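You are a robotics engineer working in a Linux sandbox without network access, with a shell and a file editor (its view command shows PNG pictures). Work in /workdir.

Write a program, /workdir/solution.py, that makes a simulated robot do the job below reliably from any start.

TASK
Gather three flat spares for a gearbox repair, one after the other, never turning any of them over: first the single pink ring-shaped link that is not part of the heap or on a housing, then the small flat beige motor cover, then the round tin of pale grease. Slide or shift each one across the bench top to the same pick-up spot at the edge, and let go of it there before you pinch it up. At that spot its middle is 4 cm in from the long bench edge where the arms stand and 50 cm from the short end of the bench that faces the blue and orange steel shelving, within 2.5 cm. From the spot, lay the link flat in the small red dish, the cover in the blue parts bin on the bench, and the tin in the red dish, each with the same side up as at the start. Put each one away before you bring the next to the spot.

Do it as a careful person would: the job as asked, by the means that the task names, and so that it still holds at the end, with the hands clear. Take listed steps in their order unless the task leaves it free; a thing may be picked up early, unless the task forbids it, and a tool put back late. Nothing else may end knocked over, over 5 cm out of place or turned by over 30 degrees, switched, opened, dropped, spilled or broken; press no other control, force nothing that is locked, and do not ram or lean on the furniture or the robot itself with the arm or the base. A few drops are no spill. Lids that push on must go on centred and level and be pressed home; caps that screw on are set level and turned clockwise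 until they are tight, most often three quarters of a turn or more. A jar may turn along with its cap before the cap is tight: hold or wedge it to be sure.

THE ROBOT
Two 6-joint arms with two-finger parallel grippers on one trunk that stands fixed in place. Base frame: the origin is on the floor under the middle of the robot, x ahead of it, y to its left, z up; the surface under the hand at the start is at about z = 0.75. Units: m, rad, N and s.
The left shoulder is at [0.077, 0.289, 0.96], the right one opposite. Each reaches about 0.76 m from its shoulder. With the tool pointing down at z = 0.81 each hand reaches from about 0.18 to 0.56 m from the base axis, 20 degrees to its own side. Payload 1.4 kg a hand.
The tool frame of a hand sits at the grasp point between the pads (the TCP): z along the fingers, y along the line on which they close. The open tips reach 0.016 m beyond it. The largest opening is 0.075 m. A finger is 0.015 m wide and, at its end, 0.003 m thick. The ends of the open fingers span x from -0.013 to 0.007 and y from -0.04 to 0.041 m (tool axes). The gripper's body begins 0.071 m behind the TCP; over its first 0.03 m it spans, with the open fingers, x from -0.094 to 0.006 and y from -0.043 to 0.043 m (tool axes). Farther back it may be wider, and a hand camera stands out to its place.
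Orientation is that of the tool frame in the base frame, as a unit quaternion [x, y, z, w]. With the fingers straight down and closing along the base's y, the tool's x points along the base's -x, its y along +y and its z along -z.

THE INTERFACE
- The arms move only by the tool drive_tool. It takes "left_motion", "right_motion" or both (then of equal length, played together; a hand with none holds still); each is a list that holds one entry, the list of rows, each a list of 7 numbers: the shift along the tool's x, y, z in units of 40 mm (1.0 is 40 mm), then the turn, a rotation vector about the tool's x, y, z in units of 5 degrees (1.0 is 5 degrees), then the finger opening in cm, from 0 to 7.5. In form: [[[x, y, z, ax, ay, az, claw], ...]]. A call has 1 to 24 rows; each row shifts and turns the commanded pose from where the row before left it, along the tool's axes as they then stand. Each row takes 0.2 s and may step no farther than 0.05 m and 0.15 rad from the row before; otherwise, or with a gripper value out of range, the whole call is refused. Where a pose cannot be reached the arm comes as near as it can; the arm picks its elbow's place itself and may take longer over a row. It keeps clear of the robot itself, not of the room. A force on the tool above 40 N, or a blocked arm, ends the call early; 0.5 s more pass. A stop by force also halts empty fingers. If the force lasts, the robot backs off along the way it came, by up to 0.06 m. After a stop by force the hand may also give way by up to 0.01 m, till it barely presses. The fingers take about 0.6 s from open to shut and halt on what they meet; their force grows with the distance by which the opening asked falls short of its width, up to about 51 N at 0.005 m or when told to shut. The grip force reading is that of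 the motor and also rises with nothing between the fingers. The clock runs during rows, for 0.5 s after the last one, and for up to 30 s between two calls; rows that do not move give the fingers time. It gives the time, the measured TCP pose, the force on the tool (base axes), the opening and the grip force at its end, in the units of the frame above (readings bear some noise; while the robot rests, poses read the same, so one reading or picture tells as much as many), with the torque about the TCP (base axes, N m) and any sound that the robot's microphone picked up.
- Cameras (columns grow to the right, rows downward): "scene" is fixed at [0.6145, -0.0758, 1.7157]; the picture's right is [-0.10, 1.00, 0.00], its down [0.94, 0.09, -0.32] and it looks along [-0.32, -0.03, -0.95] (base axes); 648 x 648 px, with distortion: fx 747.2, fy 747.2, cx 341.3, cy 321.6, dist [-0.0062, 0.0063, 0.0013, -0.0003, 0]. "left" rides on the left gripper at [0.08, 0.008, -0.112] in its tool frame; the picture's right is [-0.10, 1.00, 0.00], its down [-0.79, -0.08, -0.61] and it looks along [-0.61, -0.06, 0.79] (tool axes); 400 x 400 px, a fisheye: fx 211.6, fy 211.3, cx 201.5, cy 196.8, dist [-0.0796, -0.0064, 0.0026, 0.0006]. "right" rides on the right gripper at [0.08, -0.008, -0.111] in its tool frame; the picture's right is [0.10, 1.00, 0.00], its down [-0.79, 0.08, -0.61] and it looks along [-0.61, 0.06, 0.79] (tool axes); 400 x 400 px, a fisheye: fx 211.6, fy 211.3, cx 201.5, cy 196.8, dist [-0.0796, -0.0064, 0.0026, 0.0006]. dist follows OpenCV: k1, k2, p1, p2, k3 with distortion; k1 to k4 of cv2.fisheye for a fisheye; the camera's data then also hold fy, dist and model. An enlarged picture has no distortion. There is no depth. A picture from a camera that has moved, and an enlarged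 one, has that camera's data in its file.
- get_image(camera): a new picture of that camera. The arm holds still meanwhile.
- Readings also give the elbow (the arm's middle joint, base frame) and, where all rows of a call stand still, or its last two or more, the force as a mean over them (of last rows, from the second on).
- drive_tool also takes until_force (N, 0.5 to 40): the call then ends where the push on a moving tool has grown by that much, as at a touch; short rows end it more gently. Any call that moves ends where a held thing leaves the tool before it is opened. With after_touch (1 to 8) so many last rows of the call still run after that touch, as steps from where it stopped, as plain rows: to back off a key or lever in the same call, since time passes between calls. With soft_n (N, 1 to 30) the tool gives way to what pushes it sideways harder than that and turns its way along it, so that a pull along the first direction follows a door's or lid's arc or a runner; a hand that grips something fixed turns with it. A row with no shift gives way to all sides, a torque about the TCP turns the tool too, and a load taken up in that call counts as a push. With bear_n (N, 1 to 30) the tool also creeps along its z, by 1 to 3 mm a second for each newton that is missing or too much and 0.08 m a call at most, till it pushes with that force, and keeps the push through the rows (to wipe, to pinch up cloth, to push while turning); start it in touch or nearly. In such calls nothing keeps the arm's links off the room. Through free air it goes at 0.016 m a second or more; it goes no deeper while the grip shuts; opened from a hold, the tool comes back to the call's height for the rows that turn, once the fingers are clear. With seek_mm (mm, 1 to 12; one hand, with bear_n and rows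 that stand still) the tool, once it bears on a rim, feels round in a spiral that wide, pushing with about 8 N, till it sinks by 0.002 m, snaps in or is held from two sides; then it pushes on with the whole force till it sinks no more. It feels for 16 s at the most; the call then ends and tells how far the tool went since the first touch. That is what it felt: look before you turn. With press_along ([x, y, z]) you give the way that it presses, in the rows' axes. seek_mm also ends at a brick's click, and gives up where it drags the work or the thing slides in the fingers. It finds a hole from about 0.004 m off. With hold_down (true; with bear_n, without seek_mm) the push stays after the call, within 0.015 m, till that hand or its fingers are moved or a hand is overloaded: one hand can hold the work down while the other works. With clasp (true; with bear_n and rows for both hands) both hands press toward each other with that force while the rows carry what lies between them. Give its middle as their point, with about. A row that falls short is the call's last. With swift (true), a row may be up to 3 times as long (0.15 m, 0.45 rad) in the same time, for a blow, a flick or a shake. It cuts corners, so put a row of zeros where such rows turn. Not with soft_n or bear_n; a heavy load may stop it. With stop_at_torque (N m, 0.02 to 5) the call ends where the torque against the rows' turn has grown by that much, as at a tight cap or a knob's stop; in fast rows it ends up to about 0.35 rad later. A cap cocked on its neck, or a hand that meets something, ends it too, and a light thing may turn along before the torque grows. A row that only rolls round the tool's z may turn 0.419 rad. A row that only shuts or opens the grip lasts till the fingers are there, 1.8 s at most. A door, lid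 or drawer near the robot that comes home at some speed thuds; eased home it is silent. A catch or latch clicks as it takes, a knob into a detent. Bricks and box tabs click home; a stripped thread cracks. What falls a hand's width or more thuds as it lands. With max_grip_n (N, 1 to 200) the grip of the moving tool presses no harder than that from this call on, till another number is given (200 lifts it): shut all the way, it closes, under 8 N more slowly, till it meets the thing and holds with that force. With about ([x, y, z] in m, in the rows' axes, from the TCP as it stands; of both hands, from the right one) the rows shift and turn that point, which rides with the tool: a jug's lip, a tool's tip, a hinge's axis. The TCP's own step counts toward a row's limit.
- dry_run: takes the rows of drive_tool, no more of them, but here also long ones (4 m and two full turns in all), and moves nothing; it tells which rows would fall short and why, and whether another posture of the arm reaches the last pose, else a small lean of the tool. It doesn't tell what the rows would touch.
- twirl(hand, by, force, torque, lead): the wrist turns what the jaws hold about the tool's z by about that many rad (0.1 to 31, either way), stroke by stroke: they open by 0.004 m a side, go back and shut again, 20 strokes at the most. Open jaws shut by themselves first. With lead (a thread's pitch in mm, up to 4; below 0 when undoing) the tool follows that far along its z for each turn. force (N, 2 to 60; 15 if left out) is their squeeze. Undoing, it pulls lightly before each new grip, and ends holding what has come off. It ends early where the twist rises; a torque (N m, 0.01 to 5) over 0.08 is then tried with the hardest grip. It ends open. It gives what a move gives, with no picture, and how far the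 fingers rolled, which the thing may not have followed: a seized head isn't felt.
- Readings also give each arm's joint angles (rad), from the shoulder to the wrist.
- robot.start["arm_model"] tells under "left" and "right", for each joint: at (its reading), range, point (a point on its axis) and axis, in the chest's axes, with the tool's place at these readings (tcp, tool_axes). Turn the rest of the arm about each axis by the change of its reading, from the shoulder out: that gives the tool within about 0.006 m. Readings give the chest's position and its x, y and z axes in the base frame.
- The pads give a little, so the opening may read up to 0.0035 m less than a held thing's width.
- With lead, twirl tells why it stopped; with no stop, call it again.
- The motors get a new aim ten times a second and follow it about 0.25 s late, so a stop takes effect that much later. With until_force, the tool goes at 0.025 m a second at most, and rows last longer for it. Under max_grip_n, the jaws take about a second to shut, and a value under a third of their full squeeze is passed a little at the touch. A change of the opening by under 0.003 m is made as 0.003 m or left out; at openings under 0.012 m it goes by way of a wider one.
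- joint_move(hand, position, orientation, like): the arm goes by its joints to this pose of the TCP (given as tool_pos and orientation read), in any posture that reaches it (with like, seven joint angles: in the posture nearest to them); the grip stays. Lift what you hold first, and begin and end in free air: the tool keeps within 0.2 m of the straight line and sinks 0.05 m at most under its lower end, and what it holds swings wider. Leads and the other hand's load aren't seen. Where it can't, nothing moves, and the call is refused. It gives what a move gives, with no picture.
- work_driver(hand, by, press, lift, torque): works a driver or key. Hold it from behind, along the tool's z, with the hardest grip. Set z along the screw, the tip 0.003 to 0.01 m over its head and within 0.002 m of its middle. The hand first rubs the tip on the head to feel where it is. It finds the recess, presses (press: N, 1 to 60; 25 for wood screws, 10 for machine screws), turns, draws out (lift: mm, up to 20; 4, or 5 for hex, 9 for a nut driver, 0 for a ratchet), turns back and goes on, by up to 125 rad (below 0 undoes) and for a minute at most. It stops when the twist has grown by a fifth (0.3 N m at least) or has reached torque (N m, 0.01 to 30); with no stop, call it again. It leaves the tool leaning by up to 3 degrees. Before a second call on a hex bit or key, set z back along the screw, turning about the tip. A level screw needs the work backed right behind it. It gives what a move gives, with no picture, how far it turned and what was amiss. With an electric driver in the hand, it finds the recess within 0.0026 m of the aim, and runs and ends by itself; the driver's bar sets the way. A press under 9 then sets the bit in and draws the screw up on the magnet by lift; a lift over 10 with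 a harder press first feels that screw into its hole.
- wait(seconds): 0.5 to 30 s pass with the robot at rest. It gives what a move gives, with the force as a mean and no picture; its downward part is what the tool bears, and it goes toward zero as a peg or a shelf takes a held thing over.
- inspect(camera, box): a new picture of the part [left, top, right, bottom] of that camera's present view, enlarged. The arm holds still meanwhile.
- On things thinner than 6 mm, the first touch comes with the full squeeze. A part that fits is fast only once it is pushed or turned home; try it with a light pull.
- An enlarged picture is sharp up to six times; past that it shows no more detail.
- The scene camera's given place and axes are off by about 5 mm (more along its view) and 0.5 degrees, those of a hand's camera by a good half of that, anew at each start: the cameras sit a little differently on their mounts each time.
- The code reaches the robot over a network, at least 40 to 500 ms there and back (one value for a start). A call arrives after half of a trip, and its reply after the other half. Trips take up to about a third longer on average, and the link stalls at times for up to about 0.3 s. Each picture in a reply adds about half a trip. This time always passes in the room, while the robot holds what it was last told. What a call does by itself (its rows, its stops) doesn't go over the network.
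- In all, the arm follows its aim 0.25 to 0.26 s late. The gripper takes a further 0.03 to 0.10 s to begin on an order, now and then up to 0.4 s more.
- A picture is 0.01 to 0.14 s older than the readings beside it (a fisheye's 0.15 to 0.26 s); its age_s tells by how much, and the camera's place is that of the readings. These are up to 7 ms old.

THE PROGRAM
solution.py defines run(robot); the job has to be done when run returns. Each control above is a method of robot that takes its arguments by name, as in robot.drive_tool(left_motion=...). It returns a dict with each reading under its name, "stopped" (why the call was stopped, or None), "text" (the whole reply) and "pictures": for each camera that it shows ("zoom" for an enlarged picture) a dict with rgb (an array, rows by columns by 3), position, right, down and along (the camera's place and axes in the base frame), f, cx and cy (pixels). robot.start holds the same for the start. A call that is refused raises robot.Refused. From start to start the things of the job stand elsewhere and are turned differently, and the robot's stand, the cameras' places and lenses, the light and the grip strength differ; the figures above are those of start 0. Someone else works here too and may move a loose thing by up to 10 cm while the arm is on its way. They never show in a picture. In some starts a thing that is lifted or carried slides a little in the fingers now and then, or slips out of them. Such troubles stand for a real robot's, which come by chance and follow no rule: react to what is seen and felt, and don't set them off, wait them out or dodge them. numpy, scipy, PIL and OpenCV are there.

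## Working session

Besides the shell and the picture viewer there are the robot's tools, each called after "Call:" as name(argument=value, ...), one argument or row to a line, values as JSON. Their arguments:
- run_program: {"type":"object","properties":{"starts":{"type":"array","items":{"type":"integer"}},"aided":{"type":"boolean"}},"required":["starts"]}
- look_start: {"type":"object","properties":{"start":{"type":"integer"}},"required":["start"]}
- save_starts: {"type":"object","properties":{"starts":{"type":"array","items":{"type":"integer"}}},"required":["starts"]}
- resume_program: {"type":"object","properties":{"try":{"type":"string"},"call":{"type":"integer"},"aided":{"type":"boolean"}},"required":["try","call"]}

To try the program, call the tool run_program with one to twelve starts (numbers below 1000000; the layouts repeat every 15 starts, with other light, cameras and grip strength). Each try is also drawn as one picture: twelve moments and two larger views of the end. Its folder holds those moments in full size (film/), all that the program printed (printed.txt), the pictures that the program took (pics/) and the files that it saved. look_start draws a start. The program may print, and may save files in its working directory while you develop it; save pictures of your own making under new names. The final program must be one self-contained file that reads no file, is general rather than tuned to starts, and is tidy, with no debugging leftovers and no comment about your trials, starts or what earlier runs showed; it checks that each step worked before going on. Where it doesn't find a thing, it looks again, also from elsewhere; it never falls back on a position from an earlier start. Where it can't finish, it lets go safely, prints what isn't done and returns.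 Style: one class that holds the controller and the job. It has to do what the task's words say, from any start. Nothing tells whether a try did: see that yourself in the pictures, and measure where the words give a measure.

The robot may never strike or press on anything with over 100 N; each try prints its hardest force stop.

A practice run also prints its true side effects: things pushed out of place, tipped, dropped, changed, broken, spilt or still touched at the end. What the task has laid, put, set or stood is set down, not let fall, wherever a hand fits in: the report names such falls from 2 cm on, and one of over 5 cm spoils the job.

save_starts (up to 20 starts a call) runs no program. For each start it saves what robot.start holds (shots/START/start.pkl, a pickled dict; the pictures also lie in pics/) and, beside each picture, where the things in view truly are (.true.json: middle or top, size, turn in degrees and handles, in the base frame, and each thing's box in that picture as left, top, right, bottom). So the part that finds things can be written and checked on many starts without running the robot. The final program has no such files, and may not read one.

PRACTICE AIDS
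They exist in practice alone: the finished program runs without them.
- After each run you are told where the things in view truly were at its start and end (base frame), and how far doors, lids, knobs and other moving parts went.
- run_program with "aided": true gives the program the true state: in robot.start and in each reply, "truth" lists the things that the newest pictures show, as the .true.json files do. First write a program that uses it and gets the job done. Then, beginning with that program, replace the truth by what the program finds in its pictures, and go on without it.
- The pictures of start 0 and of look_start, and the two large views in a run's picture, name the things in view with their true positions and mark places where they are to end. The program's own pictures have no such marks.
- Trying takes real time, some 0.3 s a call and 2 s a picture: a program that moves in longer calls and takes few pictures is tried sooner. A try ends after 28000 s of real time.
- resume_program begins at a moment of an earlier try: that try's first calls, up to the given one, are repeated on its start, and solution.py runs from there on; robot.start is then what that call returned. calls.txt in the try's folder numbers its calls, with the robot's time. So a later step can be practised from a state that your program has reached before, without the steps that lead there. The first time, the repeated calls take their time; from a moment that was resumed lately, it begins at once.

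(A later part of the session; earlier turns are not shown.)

Call:
run_program(
  starts=[1051,1052,1053,1054,1055,1056,1057,1058,1059,1060,1061,1062],
)

```text
start 1051: the program ran to its end; ended at 359 s after 276 calls; force stops 0; side effects: none; picture: runs/052_start1051/film.png
truly, at the start (base frame, m): crank link middle [0.449, -0.081, 0.752], turned 90.0 degrees; bare bench strip top [0.395, 0.3, 0.75], turned 90.0 degrees; reject dish top [0.488, -0.008, 0.754], turned -75.0 degrees; motor cover middle [0.39, -0.049, 0.756], turned -35.0 degrees; pin bin top [0.535, -0.21, 0.754], turned 101.0 degrees; grease tin middle [0.322, 0.156, 0.76], turned 157.0 degrees; reject dish middle [0.488, -0.008, 0.762], turned -75.0 degrees; pin bin middle [0.535, -0.21, 0.787], turned 101.0 degrees
truly, at the end (base frame, m): crank link middle [0.489, -0.03, 0.756], turned 2.0 degrees; bare bench strip top [0.395, 0.3, 0.75], turned 90.0 degrees; reject dish top [0.49, -0.008, 0.754], turned -74.0 degrees; motor cover middle [0.495, -0.219, 0.76], turned -169.0 degrees; pin bin top [0.535, -0.21, 0.754], turned 101.0 degrees; grease tin middle [0.485, 0.001, 0.764], turned 136.0 degrees; bare housing middle [0.611, 0.446, 0.761], turned 81.0 degrees; pin bin middle [0.535, -0.21, 0.787], turned 101.0 degrees
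truly, parts that move: count key slides from 0 (shut) to 2 (open) mm: -0 at the start, -0 to -0 on the way, -0 at the end; contact arm turns from -4 (shut) to 100 (open) degrees: 100 at the start, 100 to 100 on the way, 100 at the end; zero key slides from 0 (shut) to 2 (open) mm: -0 at the start, -0 to -0 on the way, -0 at the end
The link lies in the dish.
The cover lies in the bin.
The tin lies in the dish.

start 1052: the program ran to its end; ended at 377 s after 270 calls; force stops 0; side effects: none; picture: runs/052_start1052/film.png
truly, at the start (base frame, m): crank link middle [0.466, -0.073, 0.752], turned -53.0 degrees; bare bench strip top [0.445, 0.3, 0.75], turned 90.0 degrees; reject dish top [0.535, 0.091, 0.754], turned 3.0 degrees; motor cover middle [0.383, 0.011, 0.756], turned -143.0 degrees; pin bin top [0.606, -0.209, 0.754], turned 1.0 degrees; grease tin middle [0.385, 0.112, 0.76], turned -42.0 degrees; reject dish middle [0.535, 0.091, 0.762], turned 3.0 degrees; pin bin middle [0.606, -0.209, 0.787], turned 1.0 degrees
truly, at the end (base frame, m): crank link middle [0.509, 0.095, 0.756], turned 65.0 degrees; bare bench strip top [0.445, 0.3, 0.75], turned 90.0 degrees; reject dish top [0.536, 0.091, 0.754], turned 3.0 degrees; motor cover middle [0.593, -0.236, 0.76], turned -179.0 degrees; pin bin top [0.606, -0.209, 0.754], turned 1.0 degrees; grease tin middle [0.547, 0.09, 0.764], turned 4.0 degrees
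truly, parts that move: contact arm turns from -4 (shut) to 100 (open) degrees: 100 at the start, 100 to 100 on the way, 100 at the end
The link lies in the dish.
The cover lies in the bin.
The tin lies in the dish.

start 1053: the program ran to its end; ended at 422 s after 272 calls; force stops 0; side effects: none; picture: runs/052_start1053/film.png
truly, at the start (base frame, m): crank link middle [0.313, -0.159, 0.752], turned -90.0 degrees; bare bench strip top [0.345, 0.25, 0.75], turned 90.0 degrees; reject dish top [0.426, -0.05, 0.754], turned 170.0 degrees; motor cover middle [0.257, 0.021, 0.756], turned -39.0 degrees; pin bin top [0.484, -0.285, 0.754], turned -74.0 degrees; grease tin middle [0.289, 0.094, 0.76], turned -31.0 degrees; pin bin middle [0.484, -0.285, 0.787], turned -74.0 degrees; reject dish middle [0.426, -0.05, 0.762], turned 170.0 degrees; rubber stamp middle [0.65, -0.37, 0.789], turned -180.0 degrees; marker pen middle [0.61, -0.02, 0.759], turned 102.0 degrees; ink pad middle [0.575, -0.475, 0.758], turned 90.0 degrees
truly, at the end (base frame, m): crank link middle [0.452, -0.058, 0.756], turned -129.0 degrees; bare bench strip top [0.345, 0.25, 0.75], turned 90.0 degrees; reject dish top [0.426, -0.05, 0.754], turned 170.0 degrees; motor cover middle [0.435, -0.301, 0.76], turned 16.0 degrees; pin bin top [0.484, -0.285, 0.754], turned -74.0 degrees; grease tin middle [0.415, -0.051, 0.764], turned 106.0 degrees; pin bin middle [0.484, -0.285, 0.787], turned -74.0 degrees; bare housing middle [0.561, 0.396, 0.761], turned 81.0 degrees; ink pad middle [0.575, -0.475, 0.758], turned 90.0 degrees; bare housing middle [0.559, 0.647, 0.761], turned 94.0 degrees; screw tray middle [0.615, 0.525, 0.758], turned 93.0 degrees
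truly, parts that move: count key slides from 0 (shut) to 2 (open) mm: -0 at the start, -0 to -0 on the way, -0 at the end; contact arm turns from -4 (shut) to 100 (open) degrees: 100 at the start, 100 to 100 on the way, 100 at the end
The link lies in the dish.
The cover lies in the bin.
The tin lies in the dish.

start 1054: the program ran to its end; ended at 446 s after 305 calls; force stops 0; side effects: none; picture: runs/052_start1054/film.png
truly, at the start (base frame, m): crank link middle [0.362, -0.142, 0.752], turned -179.0 degrees; bare bench strip top [0.345, 0.3, 0.75], turned 90.0 degrees; reject dish top [0.427, 0.019, 0.754], turned 58.0 degrees; motor cover middle [0.266, 0.013, 0.756], turned 40.0 degrees; pin bin top [0.508, -0.19, 0.754], turned -5.0 degrees; grease tin middle [0.316, 0.084, 0.76], turned 87.0 degrees; reject dish middle [0.427, 0.019, 0.762], turned 58.0 degrees; pin bin middle [0.508, -0.19, 0.787], turned -5.0 degrees; marker pen middle [0.61, 0.03, 0.759], turned 102.0 degrees; rubber stamp middle [0.65, -0.32, 0.789], turned -180.0 degrees
truly, at the end (base frame, m): crank link middle [0.41, -0.001, 0.756], turned 118.0 degrees; bare bench strip top [0.345, 0.3, 0.75], turned 90.0 degrees; reject dish top [0.425, 0.017, 0.754], turned 58.0 degrees; motor cover middle [0.509, -0.157, 0.76], turned -96.0 degrees; pin bin top [0.508, -0.19, 0.754], turned -5.0 degrees; grease tin middle [0.435, 0.023, 0.764], turned -72.0 degrees; bare housing middle [0.561, 0.446, 0.761], turned 81.0 degrees; ink pad middle [0.575, -0.425, 0.758], turned 90.0 degrees; pin bin middle [0.508, -0.19, 0.787], turned -5.0 degrees
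truly, parts that move: count key slides from 0 (shut) to 2 (open) mm: -0 at the start, -0 to -0 on the way, -0 at the end; zero key slides from 0 (shut) to 2 (open) mm: -0 at the start, -0 to -0 on the way, -0 at the end; contact arm turns from -4 (shut) to 100 (open) degrees: 100 at the start, 100 to 100 on the way, 100 at the end
Trouble with the tin: it is no longer at the spot.
The link lies in the dish.
The cover lies in the bin.
The tin lies in the dish.

start 1055: the program ran to its end; ended at 358 s after 252 calls; force stops 0; side effects: none; picture: runs/052_start1055/film.png
truly, at the start (base frame, m): crank link middle [0.371, -0.053, 0.752], turned -104.0 degrees; bare bench strip top [0.345, 0.35, 0.75], turned 90.0 degrees; reject dish top [0.45, 0.075, 0.754], turned 62.0 degrees; motor cover middle [0.232, 0.078, 0.756], turned -60.0 degrees; pin bin top [0.564, -0.122, 0.754], turned 112.0 degrees; grease tin middle [0.314, 0.101, 0.76], turned -28.0 degrees; reject dish middle [0.45, 0.075, 0.762], turned 62.0 degrees; marker pen middle [0.61, 0.08, 0.759], turned 102.0 degrees; pin bin middle [0.564, -0.122, 0.787], turned 112.0 degrees
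truly, at the end (base frame, m): crank link middle [0.467, 0.096, 0.756], turned -57.0 degrees; bare bench strip top [0.345, 0.35, 0.75], turned 90.0 degrees; reject dish top [0.451, 0.076, 0.754], turned 62.0 degrees; motor cover middle [0.533, -0.137, 0.76], turned -158.0 degrees; pin bin top [0.564, -0.122, 0.754], turned 112.0 degrees; grease tin middle [0.444, 0.063, 0.764], turned -96.0 degrees; bare housing middle [0.561, 0.496, 0.761], turned 81.0 degrees; ink pad middle [0.575, -0.375, 0.758], turned 90.0 degrees
truly, parts that move: count key slides from 0 (shut) to 2 (open) mm: -0 at the start, -0 to -0 on the way, -0 at the end; zero key slides from 0 (shut) to 2 (open) mm: -0 at the start, -0 to -0 on the way, -0 at the end; contact arm turns from -4 (shut) to 100 (open) degrees: 100 at the start, 100 to 100 on the way, 100 at the end
The link lies in the dish.
The cover lies in the bin.
The tin lies in the dish.

start 1056: the program ran to its end; ended at 338 s after 264 calls; force stops 0; side effects: none; picture: runs/052_start1056/film.png
truly, at the start (base frame, m): crank link middle [0.477, 0.056, 0.752], turned -47.0 degrees; bare bench strip top [0.445, 0.35, 0.75], turned 90.0 degrees; reject dish top [0.555, 0.071, 0.754], turned -179.0 degrees; motor cover middle [0.391, 0.071, 0.756], turned 20.0 degrees; pin bin top [0.637, -0.109, 0.754], turned 100.0 degrees; grease tin middle [0.419, 0.226, 0.76], turned -131.0 degrees; reject dish middle [0.555, 0.071, 0.762], turned -179.0 degrees; pin bin middle [0.637, -0.109, 0.787], turned 100.0 degrees
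truly, at the end (base frame, m): crank link middle [0.54, 0.074, 0.756], turned -103.0 degrees; bare bench strip top [0.445, 0.35, 0.75], turned 90.0 degrees; reject dish top [0.56, 0.069, 0.754], turned -179.0 degrees; motor cover middle [0.582, -0.135, 0.76], turned 10.0 degrees; pin bin top [0.637, -0.109, 0.754], turned 100.0 degrees; grease tin middle [0.575, 0.065, 0.764], turned -106.0 degrees
truly, parts that move: count key slides from 0 (shut) to 2 (open) mm: -0 at the start, -0 to -0 on the way, -0 at the end; zero key slides from 0 (shut) to 2 (open) mm: -0 at the start, -0 to -0 on the way, -0 at the end; contact arm turns from -4 (shut) to 100 (open) degrees: 100 at the start, 100 to 100 on the way, 100 at the end
The link lies in the dish.
The cover lies in the bin.
The tin lies in the dish.

start 1057: the program ran to its end; ended at 353 s after 291 calls; force stops 0; side effects: none; picture: runs/052_start1057/film.png
truly, at the start (base frame, m): crank link middle [0.436, -0.006, 0.752], turned 150.0 degrees; bare bench strip top [0.395, 0.3, 0.75], turned 90.0 degrees; reject dish top [0.494, 0.077, 0.754], turned 21.0 degrees; motor cover middle [0.34, 0.055, 0.756], turned -74.0 degrees; pin bin top [0.615, -0.157, 0.754], turned 97.0 degrees; grease tin middle [0.334, 0.164, 0.76], turned 25.0 degrees; reject dish middle [0.494, 0.077, 0.762], turned 21.0 degrees; pin bin middle [0.615, -0.157, 0.787], turned 97.0 degrees; marker pen middle [0.66, 0.03, 0.759], turned 102.0 degrees; bare housing middle [0.611, 0.446, 0.761], turned 81.0 degrees
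truly, at the end (base frame, m): crank link middle [0.47, 0.074, 0.756], turned 93.0 degrees; bare bench strip top [0.395, 0.3, 0.75], turned 90.0 degrees; reject dish top [0.494, 0.077, 0.754], turned 21.0 degrees; motor cover middle [0.566, -0.165, 0.76], turned -173.0 degrees; pin bin top [0.615, -0.157, 0.754], turned 97.0 degrees; grease tin middle [0.506, 0.083, 0.764], turned 117.0 degrees; bare housing middle [0.611, 0.446, 0.761], turned 81.0 degrees
truly, parts that move: count key slides from 0 (shut) to 2 (open) mm: -0 at the start, -0 to -0 on the way, -0 at the end; contact arm turns from -4 (shut) to 100 (open) degrees: 100 at the start, 100 to 100 on the way, 100 at the end
The link lies in the dish.
The cover lies in the bin.
The tin lies in the dish.

start 1058: the program ran to its end; ended at 313 s after 272 calls; force stops 0; side effects: none; picture: runs/052_start1058/film.png
truly, at the start (base frame, m): crank link middle [0.37, -0.091, 0.752], turned -95.0 degrees; bare bench strip top [0.345, 0.3, 0.75], turned 90.0 degrees; reject dish top [0.455, 0.132, 0.754], turned 29.0 degrees; motor cover middle [0.265, 0.083, 0.756], turned 77.0 degrees; pin bin top [0.511, -0.14, 0.754], turned -84.0 degrees; grease tin middle [0.312, 0.195, 0.76], turned 73.0 degrees; reject dish middle [0.455, 0.132, 0.762], turned 29.0 degrees; pin bin middle [0.511, -0.14, 0.787], turned -84.0 degrees; marker pen middle [0.61, 0.03, 0.759], turned 102.0 degrees
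truly, at the end (base frame, m): crank link middle [0.479, 0.144, 0.756], turned -90.0 degrees; bare bench strip top [0.345, 0.3, 0.75], turned 90.0 degrees; reject dish top [0.456, 0.132, 0.754], turned 29.0 degrees; motor cover middle [0.47, -0.145, 0.76], turned 5.0 degrees; pin bin top [0.511, -0.14, 0.754], turned -84.0 degrees; grease tin middle [0.447, 0.128, 0.764], turned 82.0 degrees; bare housing middle [0.561, 0.446, 0.761], turned 81.0 degrees; ink pad middle [0.575, -0.425, 0.758], turned 90.0 degrees; reject dish middle [0.456, 0.132, 0.762], turned 29.0 degrees
truly, parts that move: contact arm turns from -4 (shut) to 100 (open) degrees: 100 at the start, 100 to 100 on the way, 100 at the end
The link lies in the dish.
The cover lies in the bin.
The tin lies in the dish.

start 1059: the program ran to its end; ended at 560 s after 360 calls; force stops 0; side effects: none; picture: runs/052_start1059/film.png
truly, at the start (base frame, m): crank link middle [0.45, 0.001, 0.752], turned 6.0 degrees; bare bench strip top [0.395, 0.35, 0.75], turned 90.0 degrees; reject dish top [0.493, 0.095, 0.754], turned 114.0 degrees; motor cover middle [0.403, 0.184, 0.756], turned 95.0 degrees; pin bin top [0.603, -0.123, 0.754], turned -106.0 degrees; grease tin middle [0.396, 0.282, 0.76], turned 78.0 degrees; reject dish middle [0.493, 0.095, 0.762], turned 114.0 degrees; pin bin middle [0.603, -0.123, 0.787], turned -106.0 degrees; marker pen middle [0.66, 0.08, 0.759], turned 102.0 degrees
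truly, at the end (base frame, m): crank link middle [0.487, 0.121, 0.756], turned -5.0 degrees; bare bench strip top [0.395, 0.35, 0.75], turned 90.0 degrees; reject dish top [0.496, 0.092, 0.754], turned 113.0 degrees; motor cover middle [0.55, -0.111, 0.76], turned -15.0 degrees; pin bin top [0.603, -0.123, 0.754], turned -106.0 degrees; grease tin middle [0.5, 0.085, 0.764], turned -113.0 degrees; bare housing middle [0.611, 0.496, 0.761], turned 81.0 degrees
truly, parts that move: contact arm turns from -4 (shut) to 100 (open) degrees: 100 at the start, 100 to 100 on the way, 100 at the end
Trouble with the link: it is no longer at the spot.
The link lies in the dish.
The cover lies in the bin.
The tin lies in the dish.

start 1060: the program ran to its end; ended at 395 s after 339 calls; force stops 0; side effects: none; picture: runs/052_start1060/film.png
truly, at the start (base frame, m): crank link middle [0.344, -0.167, 0.752], turned -48.0 degrees; bare bench strip top [0.345, 0.25, 0.75], turned 90.0 degrees; reject dish top [0.471, -0.06, 0.754], turned -33.0 degrees; motor cover middle [0.262, 0.037, 0.756], turned 87.0 degrees; pin bin top [0.509, -0.246, 0.754], turned -80.0 degrees; grease tin middle [0.325, 0.059, 0.76], turned 105.0 degrees; pin bin middle [0.509, -0.246, 0.787], turned -80.0 degrees; reject dish middle [0.471, -0.06, 0.762], turned -33.0 degrees; marker pen middle [0.61, -0.02, 0.759], turned 102.0 degrees; rubber stamp middle [0.65, -0.37, 0.789], turned -180.0 degrees; ink pad middle [0.575, -0.475, 0.758], turned 90.0 degrees
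truly, at the end (base frame, m): crank link middle [0.454, -0.046, 0.756], turned 25.0 degrees; bare bench strip top [0.345, 0.25, 0.75], turned 90.0 degrees; reject dish top [0.469, -0.062, 0.754], turned -35.0 degrees; motor cover middle [0.466, -0.256, 0.76], turned 10.0 degrees; pin bin top [0.509, -0.246, 0.754], turned -80.0 degrees; grease tin middle [0.481, -0.072, 0.764], turned 24.0 degrees; bare housing middle [0.561, 0.396, 0.761], turned 81.0 degrees; pin bin middle [0.509, -0.246, 0.787], turned -80.0 degrees; ink pad middle [0.575, -0.475, 0.758], turned 90.0 degrees; bare housing middle [0.559, 0.647, 0.761], turned 94.0 degrees
truly, parts that move: zero key slides from 0 (shut) to 2 (open) mm: -0 at the start, -0 to -0 on the way, -0 at the end; count key slides from 0 (shut) to 2 (open) mm: -0 at the start, -0 to -0 on the way, -0 at the end; contact arm turns from -4 (shut) to 100 (open) degrees: 100 at the start, 100 to 100 on the way, 100 at the end
Trouble with the cover: it is no longer at the spot.
The link lies in the dish.
The cover lies in the bin.
The tin lies in the dish.

start 1061: the program ran to its end; ended at 24 s after 18 calls; force stops 0; side effects: none; picture: runs/052_start1061/film.png
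truly, at the start (base frame, m): crank link middle [0.442, -0.117, 0.752], turned -162.0 degrees; bare bench strip top [0.395, 0.25, 0.75], turned 90.0 degrees; reject dish top [0.505, 0.048, 0.754], turned -85.0 degrees; motor cover middle [0.412, -0.05, 0.756], turned 125.0 degrees; pin bin top [0.594, -0.228, 0.754], turned 75.0 degrees; grease tin middle [0.39, 0.17, 0.76], turned 144.0 degrees; reject dish middle [0.505, 0.048, 0.762], turned -85.0 degrees; pin bin middle [0.594, -0.228, 0.787], turned 75.0 degrees
truly, at the end (base frame, m): crank link middle [0.442, -0.117, 0.752], turned -162.0 degrees; bare bench strip top [0.395, 0.25, 0.75], turned 90.0 degrees; reject dish top [0.505, 0.048, 0.754], turned -85.0 degrees; motor cover middle [0.412, -0.05, 0.756], turned 125.0 degrees; pin bin top [0.594, -0.228, 0.754], turned 75.0 degrees; grease tin middle [0.39, 0.17, 0.76], turned 144.0 degrees; bare housing middle [0.611, 0.396, 0.761], turned 81.0 degrees
Cannot go on: the left hand's camera cannot be fitted to the bench.
The link is NOT put away in the dish.
The cover is NOT put away in the bin.
The tin is NOT put away in the dish.

start 1062: the program ran to its end; ended at 421 s after 319 calls; force stops 0; side effects: none; picture: runs/052_start1062/film.png
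truly, at the start (base frame, m): crank link middle [0.371, -0.095, 0.752], turned 133.0 degrees; bare bench strip top [0.345, 0.3, 0.75], turned 90.0 degrees; reject dish top [0.437, 0.015, 0.754], turned -114.0 degrees; motor cover middle [0.256, 0.061, 0.756], turned 7.0 degrees; pin bin top [0.508, -0.232, 0.754], turned 170.0 degrees; grease tin middle [0.248, 0.144, 0.76], turned 68.0 degrees; reject dish middle [0.437, 0.015, 0.762], turned -114.0 degrees; pin bin middle [0.508, -0.232, 0.787], turned 170.0 degrees; marker pen middle [0.61, 0.03, 0.759], turned 102.0 degrees; rubber stamp middle [0.65, -0.32, 0.789], turned -180.0 degrees; ink pad middle [0.575, -0.425, 0.758], turned 90.0 degrees
truly, at the end (base frame, m): crank link middle [0.428, 0.0, 0.756], turned -53.0 degrees; bare bench strip top [0.345, 0.3, 0.75], turned 90.0 degrees; reject dish top [0.437, 0.015, 0.754], turned -114.0 degrees; motor cover middle [0.503, -0.267, 0.76], turned 79.0 degrees; pin bin top [0.508, -0.232, 0.754], turned 170.0 degrees; grease tin middle [0.445, 0.025, 0.764], turned -49.0 degrees; pin bin middle [0.508, -0.232, 0.787], turned 170.0 degrees; bare housing middle [0.561, 0.446, 0.761], turned 81.0 degrees; ink pad middle [0.575, -0.425, 0.758], turned 90.0 degrees
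truly, parts that move: zero key slides from 0 (shut) to 2 (open) mm: -0 at the start, -0 to -0 on the way, -0 at the end; count key slides from 0 (shut) to 2 (open) mm: -0 at the start, -0 to -0 on the way, -0 at the end; contact arm turns from -4 (shut) to 100 (open) degrees: 100 at the start, 100 to 100 on the way, 100 at the end
The link lies in the dish.
The cover lies in the bin.
The tin lies in the dish.
```

```bash
cd /workdir; ls runs/052_start1061/pics/*.png | xargs -n1 basename | tr '\n' ' '; cat runs/052_start1061/calls.txt | tr '\n' ';'; python - <<'EOF'
import cv2,glob,numpy as np,os
fs=sorted(glob.glob('runs/052_start1061/pics/*.png'))
T=[]
for f in fs:
    im=cv2.resize(cv2.imread(f),(320,320),interpolation=cv2.INTER_AREA); cv2.putText(im,os.path.basename(f),(3,14),0,.5,(0,255,255),1); T.append(im)
while len(T)%4: T.append(T[0]*0)
cv2.imwrite('/tmp/v.png',np.vstack([np.hstack(T[i:i+4]) for i in range(0,len(T),4)]))
EOF
```

```text
000_left.png 000_right.png 000_scene.png 004_scene.png 005_zoom.png 006_zoom.png 007_zoom.png 008_zoom.png 010_left.png 011_zoom.png 012_left.png 015_left.png 017_left.png 020_left.png 1 3.5 s drive_tool;2 6.6 s drive_tool;3 6.8 s get_image;4 7.2 s inspect;5 7.7 s inspect;6 8.2 s inspect;7 8.7 s inspect;8 10.9 s drive_tool;9 11.1 s get_image;10 11.4 s inspect;11 11.8 s get_image;12 14.2 s drive_tool;13 14.4 s get_image;14 16.7 s drive_tool;15 16.9 s get_image;16 19.4 s drive_tool;17 19.6 s get_image;18 24.4 s drive_tool;
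```

View /tmp/v.png

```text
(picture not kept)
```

```bash
cd /workdir && cat p2_vision.py
```

```text
# ---------------------------------------------------------------- pictures

def make_view(picture):
    """A picture with its lens, its pose and its colours measured against the bench top's."""
    view = SimpleNamespace(
        position=np.array(picture["position"], float),
        axes=Rotation.from_matrix(np.column_stack([picture[k] for k in ("right", "down", "along")])).as_matrix(),
        focal=np.array([picture["f"], picture.get("fy", picture["f"])], float),
        centre=np.array([picture["cx"], picture["cy"]], float) - 0.5,
        fisheye=picture.get("model") == "fisheye",
        dist=np.array(picture.get("dist", np.zeros(5)), float))
    colour = np.log(np.asarray(picture["rgb"], np.float32) + 4)
    colour -= bench_colour(view, colour)
    view.red, view.blue = colour[..., 0] - colour[..., 1], colour[..., 2] - colour[..., 1]
    view.light, view.white = np.exp(colour.max(axis=2)), np.exp(colour.min(axis=2))
    view.tint = np.hypot(view.red, view.blue)
    view.hidden = (view.tint < 0.22) & (view.light < 0.42)
    return view


def bench_colour(view, colour):
    """The typical logarithmic colour of the well-lit bench top in a picture."""
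    rows, columns = np.mgrid[2:colour.shape[0]:5, 2:colour.shape[1]:5].reshape(2, -1)
    hits = on_level(view, np.c_[columns, rows], BENCH_Z)
    near = (hits[:, 0] > 0.2) & (hits[:, 0] < 0.75) & (np.abs(hits[:, 1]) < 0.5)
    samples = colour[rows, columns][near if near.sum() > 100 else slice(None)]
    white = np.zeros(3, np.float32)
    for spread in (0.38, 0.12):
        plain = samples[np.ptp(samples - white, axis=1) < spread]
        if len(plain) < 20:
            break
        white = np.median(plain[plain[:, 1] >= np.percentile(plain[:, 1], 60)], axis=0)
    return white


def project(view, points):
    """The pixels at which points of the map appear."""
    local = (np.atleast_2d(points) - view.position) @ view.axes
    if view.fisheye:
        radius = np.hypot(local[:, 0], local[:, 1]) + 1e-12
        angle = np.arctan2(radius, local[:, 2])
        bent = angle * np.polyval([*view.dist[::-1], 1], angle ** 2)
        flat = local[:, :2] * (bent / radius)[:, None]
    else:
        flat = cv2.projectPoints(local, np.zeros(3), np.zeros(3), np.eye(3), view.dist)[0][:, 0]
    return flat * view.focal + view.centre


def rays(view, pixels):
    """Unit directions in the map through pixels."""
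    if len(pixels) == 0:
        return np.zeros((0, 3))
    flat = (np.asarray(pixels, float) - view.centre) / view.focal
    if view.fisheye:
        angle = bent = np.hypot(flat[:, 0], flat[:, 1]) + 1e-12
        for _ in range(12):
            angle = bent / np.polyval([*view.dist[::-1], 1], np.minimum(angle, 1.6) ** 2)
        local = np.c_[flat * (np.sin(angle) / bent)[:, None], np.cos(angle)]
    else:
        local = np.c_[cv2.undistortPoints(flat[:, None], np.eye(3), view.dist)[:, 0], np.ones(len(flat))]
    return local / np.linalg.norm(local, axis=1, keepdims=True) @ view.axes.T


def on_level(view, pixels, z):
    """Where the rays through pixels meet a level; far off for those that do not."""
    directions = rays(view, pixels)
    return view.position + directions * ((z - view.position[2]) / np.minimum(directions[:, 2], -1e-3))[:, None]


def move_view(view, pivot, shift, turn):
    view.position, view.axes = pivot + shift + turn @ (view.position - pivot), turn @ view.axes


def box_round(view, point, half):
    """The square part of a picture that shows what lies within a distance of a point."""
    limits = np.array(view.light.shape[::-1]) - 1
    reach = min(half * view.focal[0] / np.linalg.norm(point - view.position), limits.min() / 2)
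    middle = np.clip(project(view, point)[0], reach, limits - reach)
    return [int(value) for value in (*(middle - reach), *(middle + reach))]


def sample(image, pixels, beyond):
    return ndimage.map_coordinates(image, [pixels[:, 1], pixels[:, 0]], order=1, cval=beyond, output=float)


def hull_of(corners, eye):
    """Those corners of a convex body that make its outline as seen from above, in order."""
    offsets = corners - eye
    return corners[cv2.convexHull(np.float32(offsets[:, :2] / offsets[:, 2:]), returnPoints=False)[:, 0]]


def miss_angles(corners, eye, directions):
    """By what angle each ray passes a convex body; below zero where it hits."""
    offsets = hull_of(corners, eye) - eye
    normals = np.cross(offsets, np.roll(offsets, 1, axis=0))
    lengths = np.linalg.norm(normals, axis=1)
    normals = normals[lengths > 1e-9] / lengths[lengths > 1e-9, None]
    normals *= -np.sign(normals @ offsets.mean(axis=0))[:, None]
    return (directions @ normals.T).max(axis=1)


def contour_of(view, body, place):
    """Pixels round a convex body at a place, also beyond the picture."""
    hull = hull_of(put(body, place), view.position)
    border = np.linspace(hull, np.roll(hull, -1, axis=0), 4, endpoint=False, axis=1).reshape(-1, 3)
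    return np.float32(np.clip(project(view, border), -2000, 2000))


def mask_of(view, contour):
    return cv2.fillPoly(np.zeros(view.light.shape, np.uint8), [np.int32(np.round(contour * 16))], 1, shift=4) > 0


def silhouette(view, body, place):
    return mask_of(view, contour_of(view, body, place))


def spanned_by(view, points):
    """The mask of the part of a picture that some points span."""
    return mask_of(view, cv2.convexHull(np.float32(np.clip(project(view, points), -20000, 20000)))[:, 0])


def colour_match(view, name, places):
    """An image that exceeds 1 where a pixel has the thing's colour."""
    red, blue = view.red, view.blue
    if name == "bin":
        return np.where(blue > 0.1, blue - red, 0) / 0.4
    if name in ("dish", "link"):
        redness = np.where(blue > -0.5 * red - 0.05, red, 0)
        if name == "dish":
            return redness / 0.33
        match = redness / 0.18
        if "dish" in places:
            match[ndimage.binary_dilation(silhouette(view, THINGS["dish"].body, places["dish"]), np.ones((3, 3)))] = 0
            floor = silhouette(view, DISH_FLOOR, places["dish"]) & silhouette(view, DISH_MOUTH, places["dish"])
            floor &= red > 0.5
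            if floor.any():
                match[floor] = (cv2.GaussianBlur(blue, (0, 0), 0.6)[floor] - np.median(blue[floor])) / 0.055
        return match
    yellowness = np.where((blue < 0.03 - red) & (view.light > 0.3), red - blue, 0)
    if name == "cover":
        on_blue = "bin" in places and silhouette(view, THINGS["bin"].body, places["bin"])
        return yellowness / np.where(on_blue, 0.14, 0.32)
    deep = cv2.dilate(cv2.erode(np.uint8(yellowness > 0.38), np.ones((3, 3))), np.ones((9, 9))) > 0
    return np.where(deep, 0, yellowness) / 0.14


def colour_blobs(view, name, places):
    """The patches of a thing's colour: each one's mask, and the part of its border that is in plain sight."""
    match = np.float32(colour_match(view, name, places))
    labels, _ = ndimage.label(match > 1, np.ones((3, 3)))
    unclear = cv2.dilate(np.uint8(view.hidden), np.ones((5, 5)), borderType=cv2.BORDER_CONSTANT, borderValue=1)
    for label, (rows, columns) in enumerate(ndimage.find_objects(labels), 1):
        if np.count_nonzero(labels[rows, columns] == label) < 20:
            continue
        window = np.s_[max(rows.start - 2, 0):rows.stop + 2, max(columns.start - 2, 0):columns.stop + 2]
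        own = np.where(np.isin(labels[window], (0, label)), np.minimum(match[window], 2), 0)
        fine = cv2.resize(np.float32(own), None, fx=4, fy=4, interpolation=cv2.INTER_LINEAR) > 1
        contours = cv2.findContours(np.uint8(fine), cv2.RETR_EXTERNAL, cv2.CHAIN_APPROX_NONE)[0]
        if not contours:
            continue
        contour = max(contours, key=len)[:, 0]
        hull = cv2.convexHull(contour)[:, 0]
        on_hull = cv2.polylines(np.zeros(fine.shape, np.uint8), [hull], True, 1, 12)[contour[:, 1], contour[:, 0]] > 0
        hull, plain = [(points + 0.5) / 4 - 0.5 + [window[1].start, window[0].start]
                       for points in (hull, hull if name == "link" else contour[on_hull])]
        if name not in ("link", "tin"):
            plain = plain[sample(unclear, plain, 1) < 0.5]
        if len(plain) >= 6:
            mask = mask_of(view, hull)
            yield SimpleNamespace(mask=mask, border=hull, plain=plain[::1 + len(plain) // 80],
                                  solidity=np.mean(match[mask] > 1))


def fit_place(view, name, guess, pixels):
    """The place near a guess at which a thing's outline runs through the pixels, and the misfit in pixels."""
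    directions = rays(view, pixels)

    def place_for(change):
        return guess + [change[0], change[1], 0, change[2], 0]

    def misfit(change):
        angles = miss_angles(put(THINGS[name].body, place_for(change)), view.position, directions)
        return np.r_[angles * view.focal[0], change * [30, 30, 1]]

    fit = least_squares(misfit, np.zeros(3), loss="soft_l1", x_scale=[0.005, 0.005, 0.2], max_nfev=25)
    return place_for(fit.x * [1, 1, name != "tin"]), float(np.mean(np.abs(fit.fun[:-3])))


def overlap(view, name, place, blob):
    """How well a blob and a thing at a place cover each other, from 0 to 1, leaving out what is hidden."""
    expected = silhouette(view, THINGS[name].body, place)
    return np.count_nonzero(expected & blob.mask) / np.count_nonzero(blob.mask | (expected & ~view.hidden))


def container_at(point, places):
    """The name of the container that a point lies in, or None."""
    return next((name for name, place in places.items() if THINGS[name].hollow and lies_in(point, name, place)), None)


def find(view, name, places):
    """The blobs near the robot that may be a thing, each with the place that fits it best.

    overlap tells how well they cover each other, and share how much of the thing would be in sight there.
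    A find is sure if both are high and, for a container, if it would fit clearly worse crosswise.
    """
    thing = THINGS[name]
    for blob in colour_blobs(view, name, places):
        flat = on_level(view, blob.border, BENCH_Z + thing.height)
        middle, sides, angle = cv2.minAreaRect(np.float32(flat[:, :2]))
        if not (0.15 < middle[0] < 0.8 and abs(middle[1]) < 0.5 and 0.6 < max(sides) / thing.size[0] < 1.7):
            continue
        if name == "link" and blob.solidity > 0.92:
            continue
        yaw = np.radians(angle + 90 * (sides[0] < sides[1]))
        turns = {"link": (0, np.pi), "tin": (0,)}.get(name, (0, np.pi / 2))
        z = BENCH_Z + FLOOR_THICKNESS * bool(not thing.hollow and container_at(middle, places))
        fits = [fit_place(view, name, np.array([*middle, z, yaw + turn, side]), blob.plain)
                for turn in turns for side in ((1, -1) if name == "link" else (1,))]
        blob.place, *rivals = [place for place, _ in sorted(fits, key=lambda fit: fit[1])]
        blob.overlap = overlap(view, name, blob.place, blob)
        contour = contour_of(view, thing.body, blob.place)
        expected = mask_of(view, contour)
        blob.share = np.count_nonzero(expected & ~view.hidden) / cv2.contourArea(contour)
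        rivals = [place for place in rivals if thing.hollow and has_moved(name, blob.place, place, 0.01)]
        lead = blob.overlap - max((overlap(view, name, place, blob) for place in rivals), default=0)
        blob.sure = blob.overlap > SURE_OVERLAP and blob.overlap + blob.share > SURE_SUM and lead > SURE_LEAD
        if np.count_nonzero(expected & blob.mask) > 0.4 * np.count_nonzero(expected):
            yield blob


def trace_edge(view, starts, way):
    """Pixels at which the bench top ends, going from each start along a way."""
    shares = np.linspace(0, 1, int(np.linalg.norm(way) / 0.0005))
    pixels = []
    for start in starts:
        path = project(view, np.c_[start + np.outer(shares, way), np.full(len(shares), BENCH_Z)])
        run = np.r_[0, np.cumsum(np.linalg.norm(np.diff(path, axis=0), axis=1))]
        path = np.stack([np.interp(np.arange(0, run[-1], 0.5), run, axis) for axis in path.T], axis=1)
        if len(path) < 40:
            continue
        white = np.where(sample(view.tint, path, 1) < 0.3, sample(view.white, path, np.nan), np.nan)
        windows = np.lib.stride_tricks.sliding_window_view(white, 24)
        inner, outer = windows[:, :8].min(axis=1), windows[:, 13:].max(axis=1)
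        drops = np.nonzero((inner > 0.6) & (outer < 0.84 * inner) & np.isfinite(windows).all(axis=1))[0]
        if len(drops):
            fall = windows[drops[0], 6:18]
            half = (fall[0] + fall.min()) / 2
            step = int(np.argmax(fall < half))
            past = (half - fall[step]) / max(fall[step - 1] - fall[step], 1e-6)
            index = drops[0] + 6 + step
            pixels.append(path[index] + past * (path[index - 1] - path[index]))
    return np.reshape(pixels, (-1, 2))


def in_line(along, across, max_slope, band):
    """The mask of the points on the straight line that most of them keep to; empty if these are few."""
    best = np.zeros(len(along), bool)
    for i, j in itertools.combinations(range(0, len(along), 1 + len(along) // 60), 2):
        if abs(along[j] - along[i]) > 0.04:
            slope = (across[j] - across[i]) / (along[j] - along[i])
            close = np.abs(across - across[i] - slope * (along - along[i])) < band
            if abs(slope) < max_slope and close.sum() > best.sum():
                best = close
    return best & (best.sum() >= 8)


def long_edge_pixels(view, edge=None):
    """Pixels on the straight bench edge at which the arms stand; near that edge, once it is known."""
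    pixels = trace_edge(view, [(0.42, y) for y in np.arange(-0.46, 0.5, 0.012)], np.array([-0.28, 0]))
    pixels = pixels[np.abs(on_level(view, pixels, PLATE_TOP)[:, 0] - PLATE_FRONT) > 0.012]
    if edge is not None:
        pixels = pixels[np.abs((on_level(view, pixels, BENCH_Z) - edge[0])[:, :2] @ edge_axes(edge)[0]) < 0.02]
    points = on_level(view, pixels, BENCH_Z)
    return pixels[in_line(points[:, 1], points[:, 0], 0.2, 0.003)]


def find_long_edge(views):
    """Two points of the bench edge at which the arms stand, from the first view or else from all, or None."""
    for chosen in (views[:1], views):
        points = np.vstack([on_level(view, long_edge_pixels(view), BENCH_Z) for view in chosen])
        points = points[in_line(points[:, 1], points[:, 0], 0.1, 0.004)]
        if len(points) >= 40:
            line = np.polyfit(points[:, 1], points[:, 0], 1)
            return np.array([[np.polyval(line, y), y, BENCH_Z] for y in (-0.3, 0.3)])
    return None


def edge_axes(edge):
    """Unit directions into the bench and along its long edge, to the left."""
    along = (edge[1] - edge[0])[:2] / distance(edge[1], edge[0])
    return np.array([along[1], -along[0]]), along


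def find_corner(views, edge):
    """Where the long edge meets the short end on the robot's right, or None."""
    inward, along = edge_axes(edge)
    starts = [edge[0, :2] + inset * inward for inset in np.arange(0.02, 0.25, 0.008)]
    points = np.vstack([on_level(view, trace_edge(view, starts, -0.45 * along), BENCH_Z) for view in views])
    offsets = points[:, :2] - edge[0, :2]
    offsets = offsets[in_line(offsets @ inward, offsets @ along, 0.05, 0.006)]
    if len(offsets) < 18:
        return None
    return edge[0, :2] + along * np.mean(offsets @ along)


def borders_like(view, name, places):
    """The rays through the plain border of each blob that has about the colour and the size of a thing."""
    area = np.count_nonzero(silhouette(view, THINGS[name].body, places[name]))
    return [rays(view, blob.plain) for blob in colour_blobs(view, name, places)
            if 0.15 * area < np.count_nonzero(blob.mask) < 2.2 * area]


def fit_camera(view, pivot, places, edge, spread):
    """The shift and the turn about a pivot that make a view agree with the map, and the landmarks that agree.

    spread is the shift and the turn to be expected. Landmarks are matched anew as the fit gets finer.
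    """
    bodies = {name: put(THINGS[name].body, place) for name, place in places.items()}
    sights = {name: borders_like(view, name, places) for name in places}
    if edge is not None and len(pixels := long_edge_pixels(view, edge)):
        sights["edge"] = [rays(view, pixels)]

    def misses(change, name, directions):
        turn = Rotation.from_rotvec(change[3:]).as_matrix()
        eye = pivot + change[:3] + turn @ (view.position - pivot)
        if name in bodies:
            return miss_angles(bodies[name], eye, directions @ turn.T) * view.focal[0]
        normal = np.cross(*(edge - eye))
        return directions @ turn.T @ normal / np.linalg.norm(normal) * view.focal[0]

    def misfit(change, matches, scale):
        every = [misses(change, *match) / scale for match in matches.items()]
        damped = [np.sign(miss) * np.sqrt(np.log1p(miss ** 2) * 24 / max(len(miss), 30)) for miss in every]
        return np.concatenate([*damped, change / np.repeat(spread, 3)])

    change = np.zeros(6)
    for gate, scale in ((32, 8), (9, 3), (3, 1.2), (1, 0.7)):
        matches = {}
        for name, borders in sights.items():
            offsets = [np.percentile(np.abs(misses(change, name, border)), 35) for border in borders]
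            if min(offsets, default=gate) < gate:
                matches[name] = borders[np.argmin(offsets)]
        steps = np.repeat([0.005, 0.03], 3)
        change = least_squares(misfit, change, args=(matches, scale), x_scale=steps, max_nfev=20).x
    return change[:3], Rotation.from_rotvec(change[3:]).as_matrix(), list(matches)


def camera_from_fingertips(view, tool_axes, gap):
    """The hand camera's position in its tool frame, from the two fingertips in its picture, or None."""
    labels, _ = ndimage.label(cv2.morphologyEx(np.uint8(view.hidden), cv2.MORPH_OPEN, np.ones((3, 3))))
    rows, columns = np.nonzero(np.isin(labels, labels[-1][labels[-1] > 0]))
    if len(rows) < 100:
        return None
    directions = rays(view, np.c_[columns, rows]) @ tool_axes
    pitch = np.arctan2(directions[:, 0], directions[:, 2])
    across = directions[:, 1] / np.hypot(directions[:, 0], directions[:, 2])
    tips = []
    for finger in (across < 0, across > 0):
        if finger.sum() < 50:
            return None
        end = finger & (pitch > pitch[finger].max() - 0.006)
        tips.append((pitch[finger].max(), across[end].mean()))
    (pitch_a, across_a), (pitch_b, across_b) = tips
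    if abs(pitch_a - pitch_b) > 0.015:
        return None
    reach, pitch = (gap + TIP_THICKNESS) / (across_b - across_a), (pitch_a + pitch_b) / 2
    return TIP_CORNER_IN_TOOL - reach * np.array([np.sin(pitch), (across_a + across_b) / 2, np.cos(pitch)])
```

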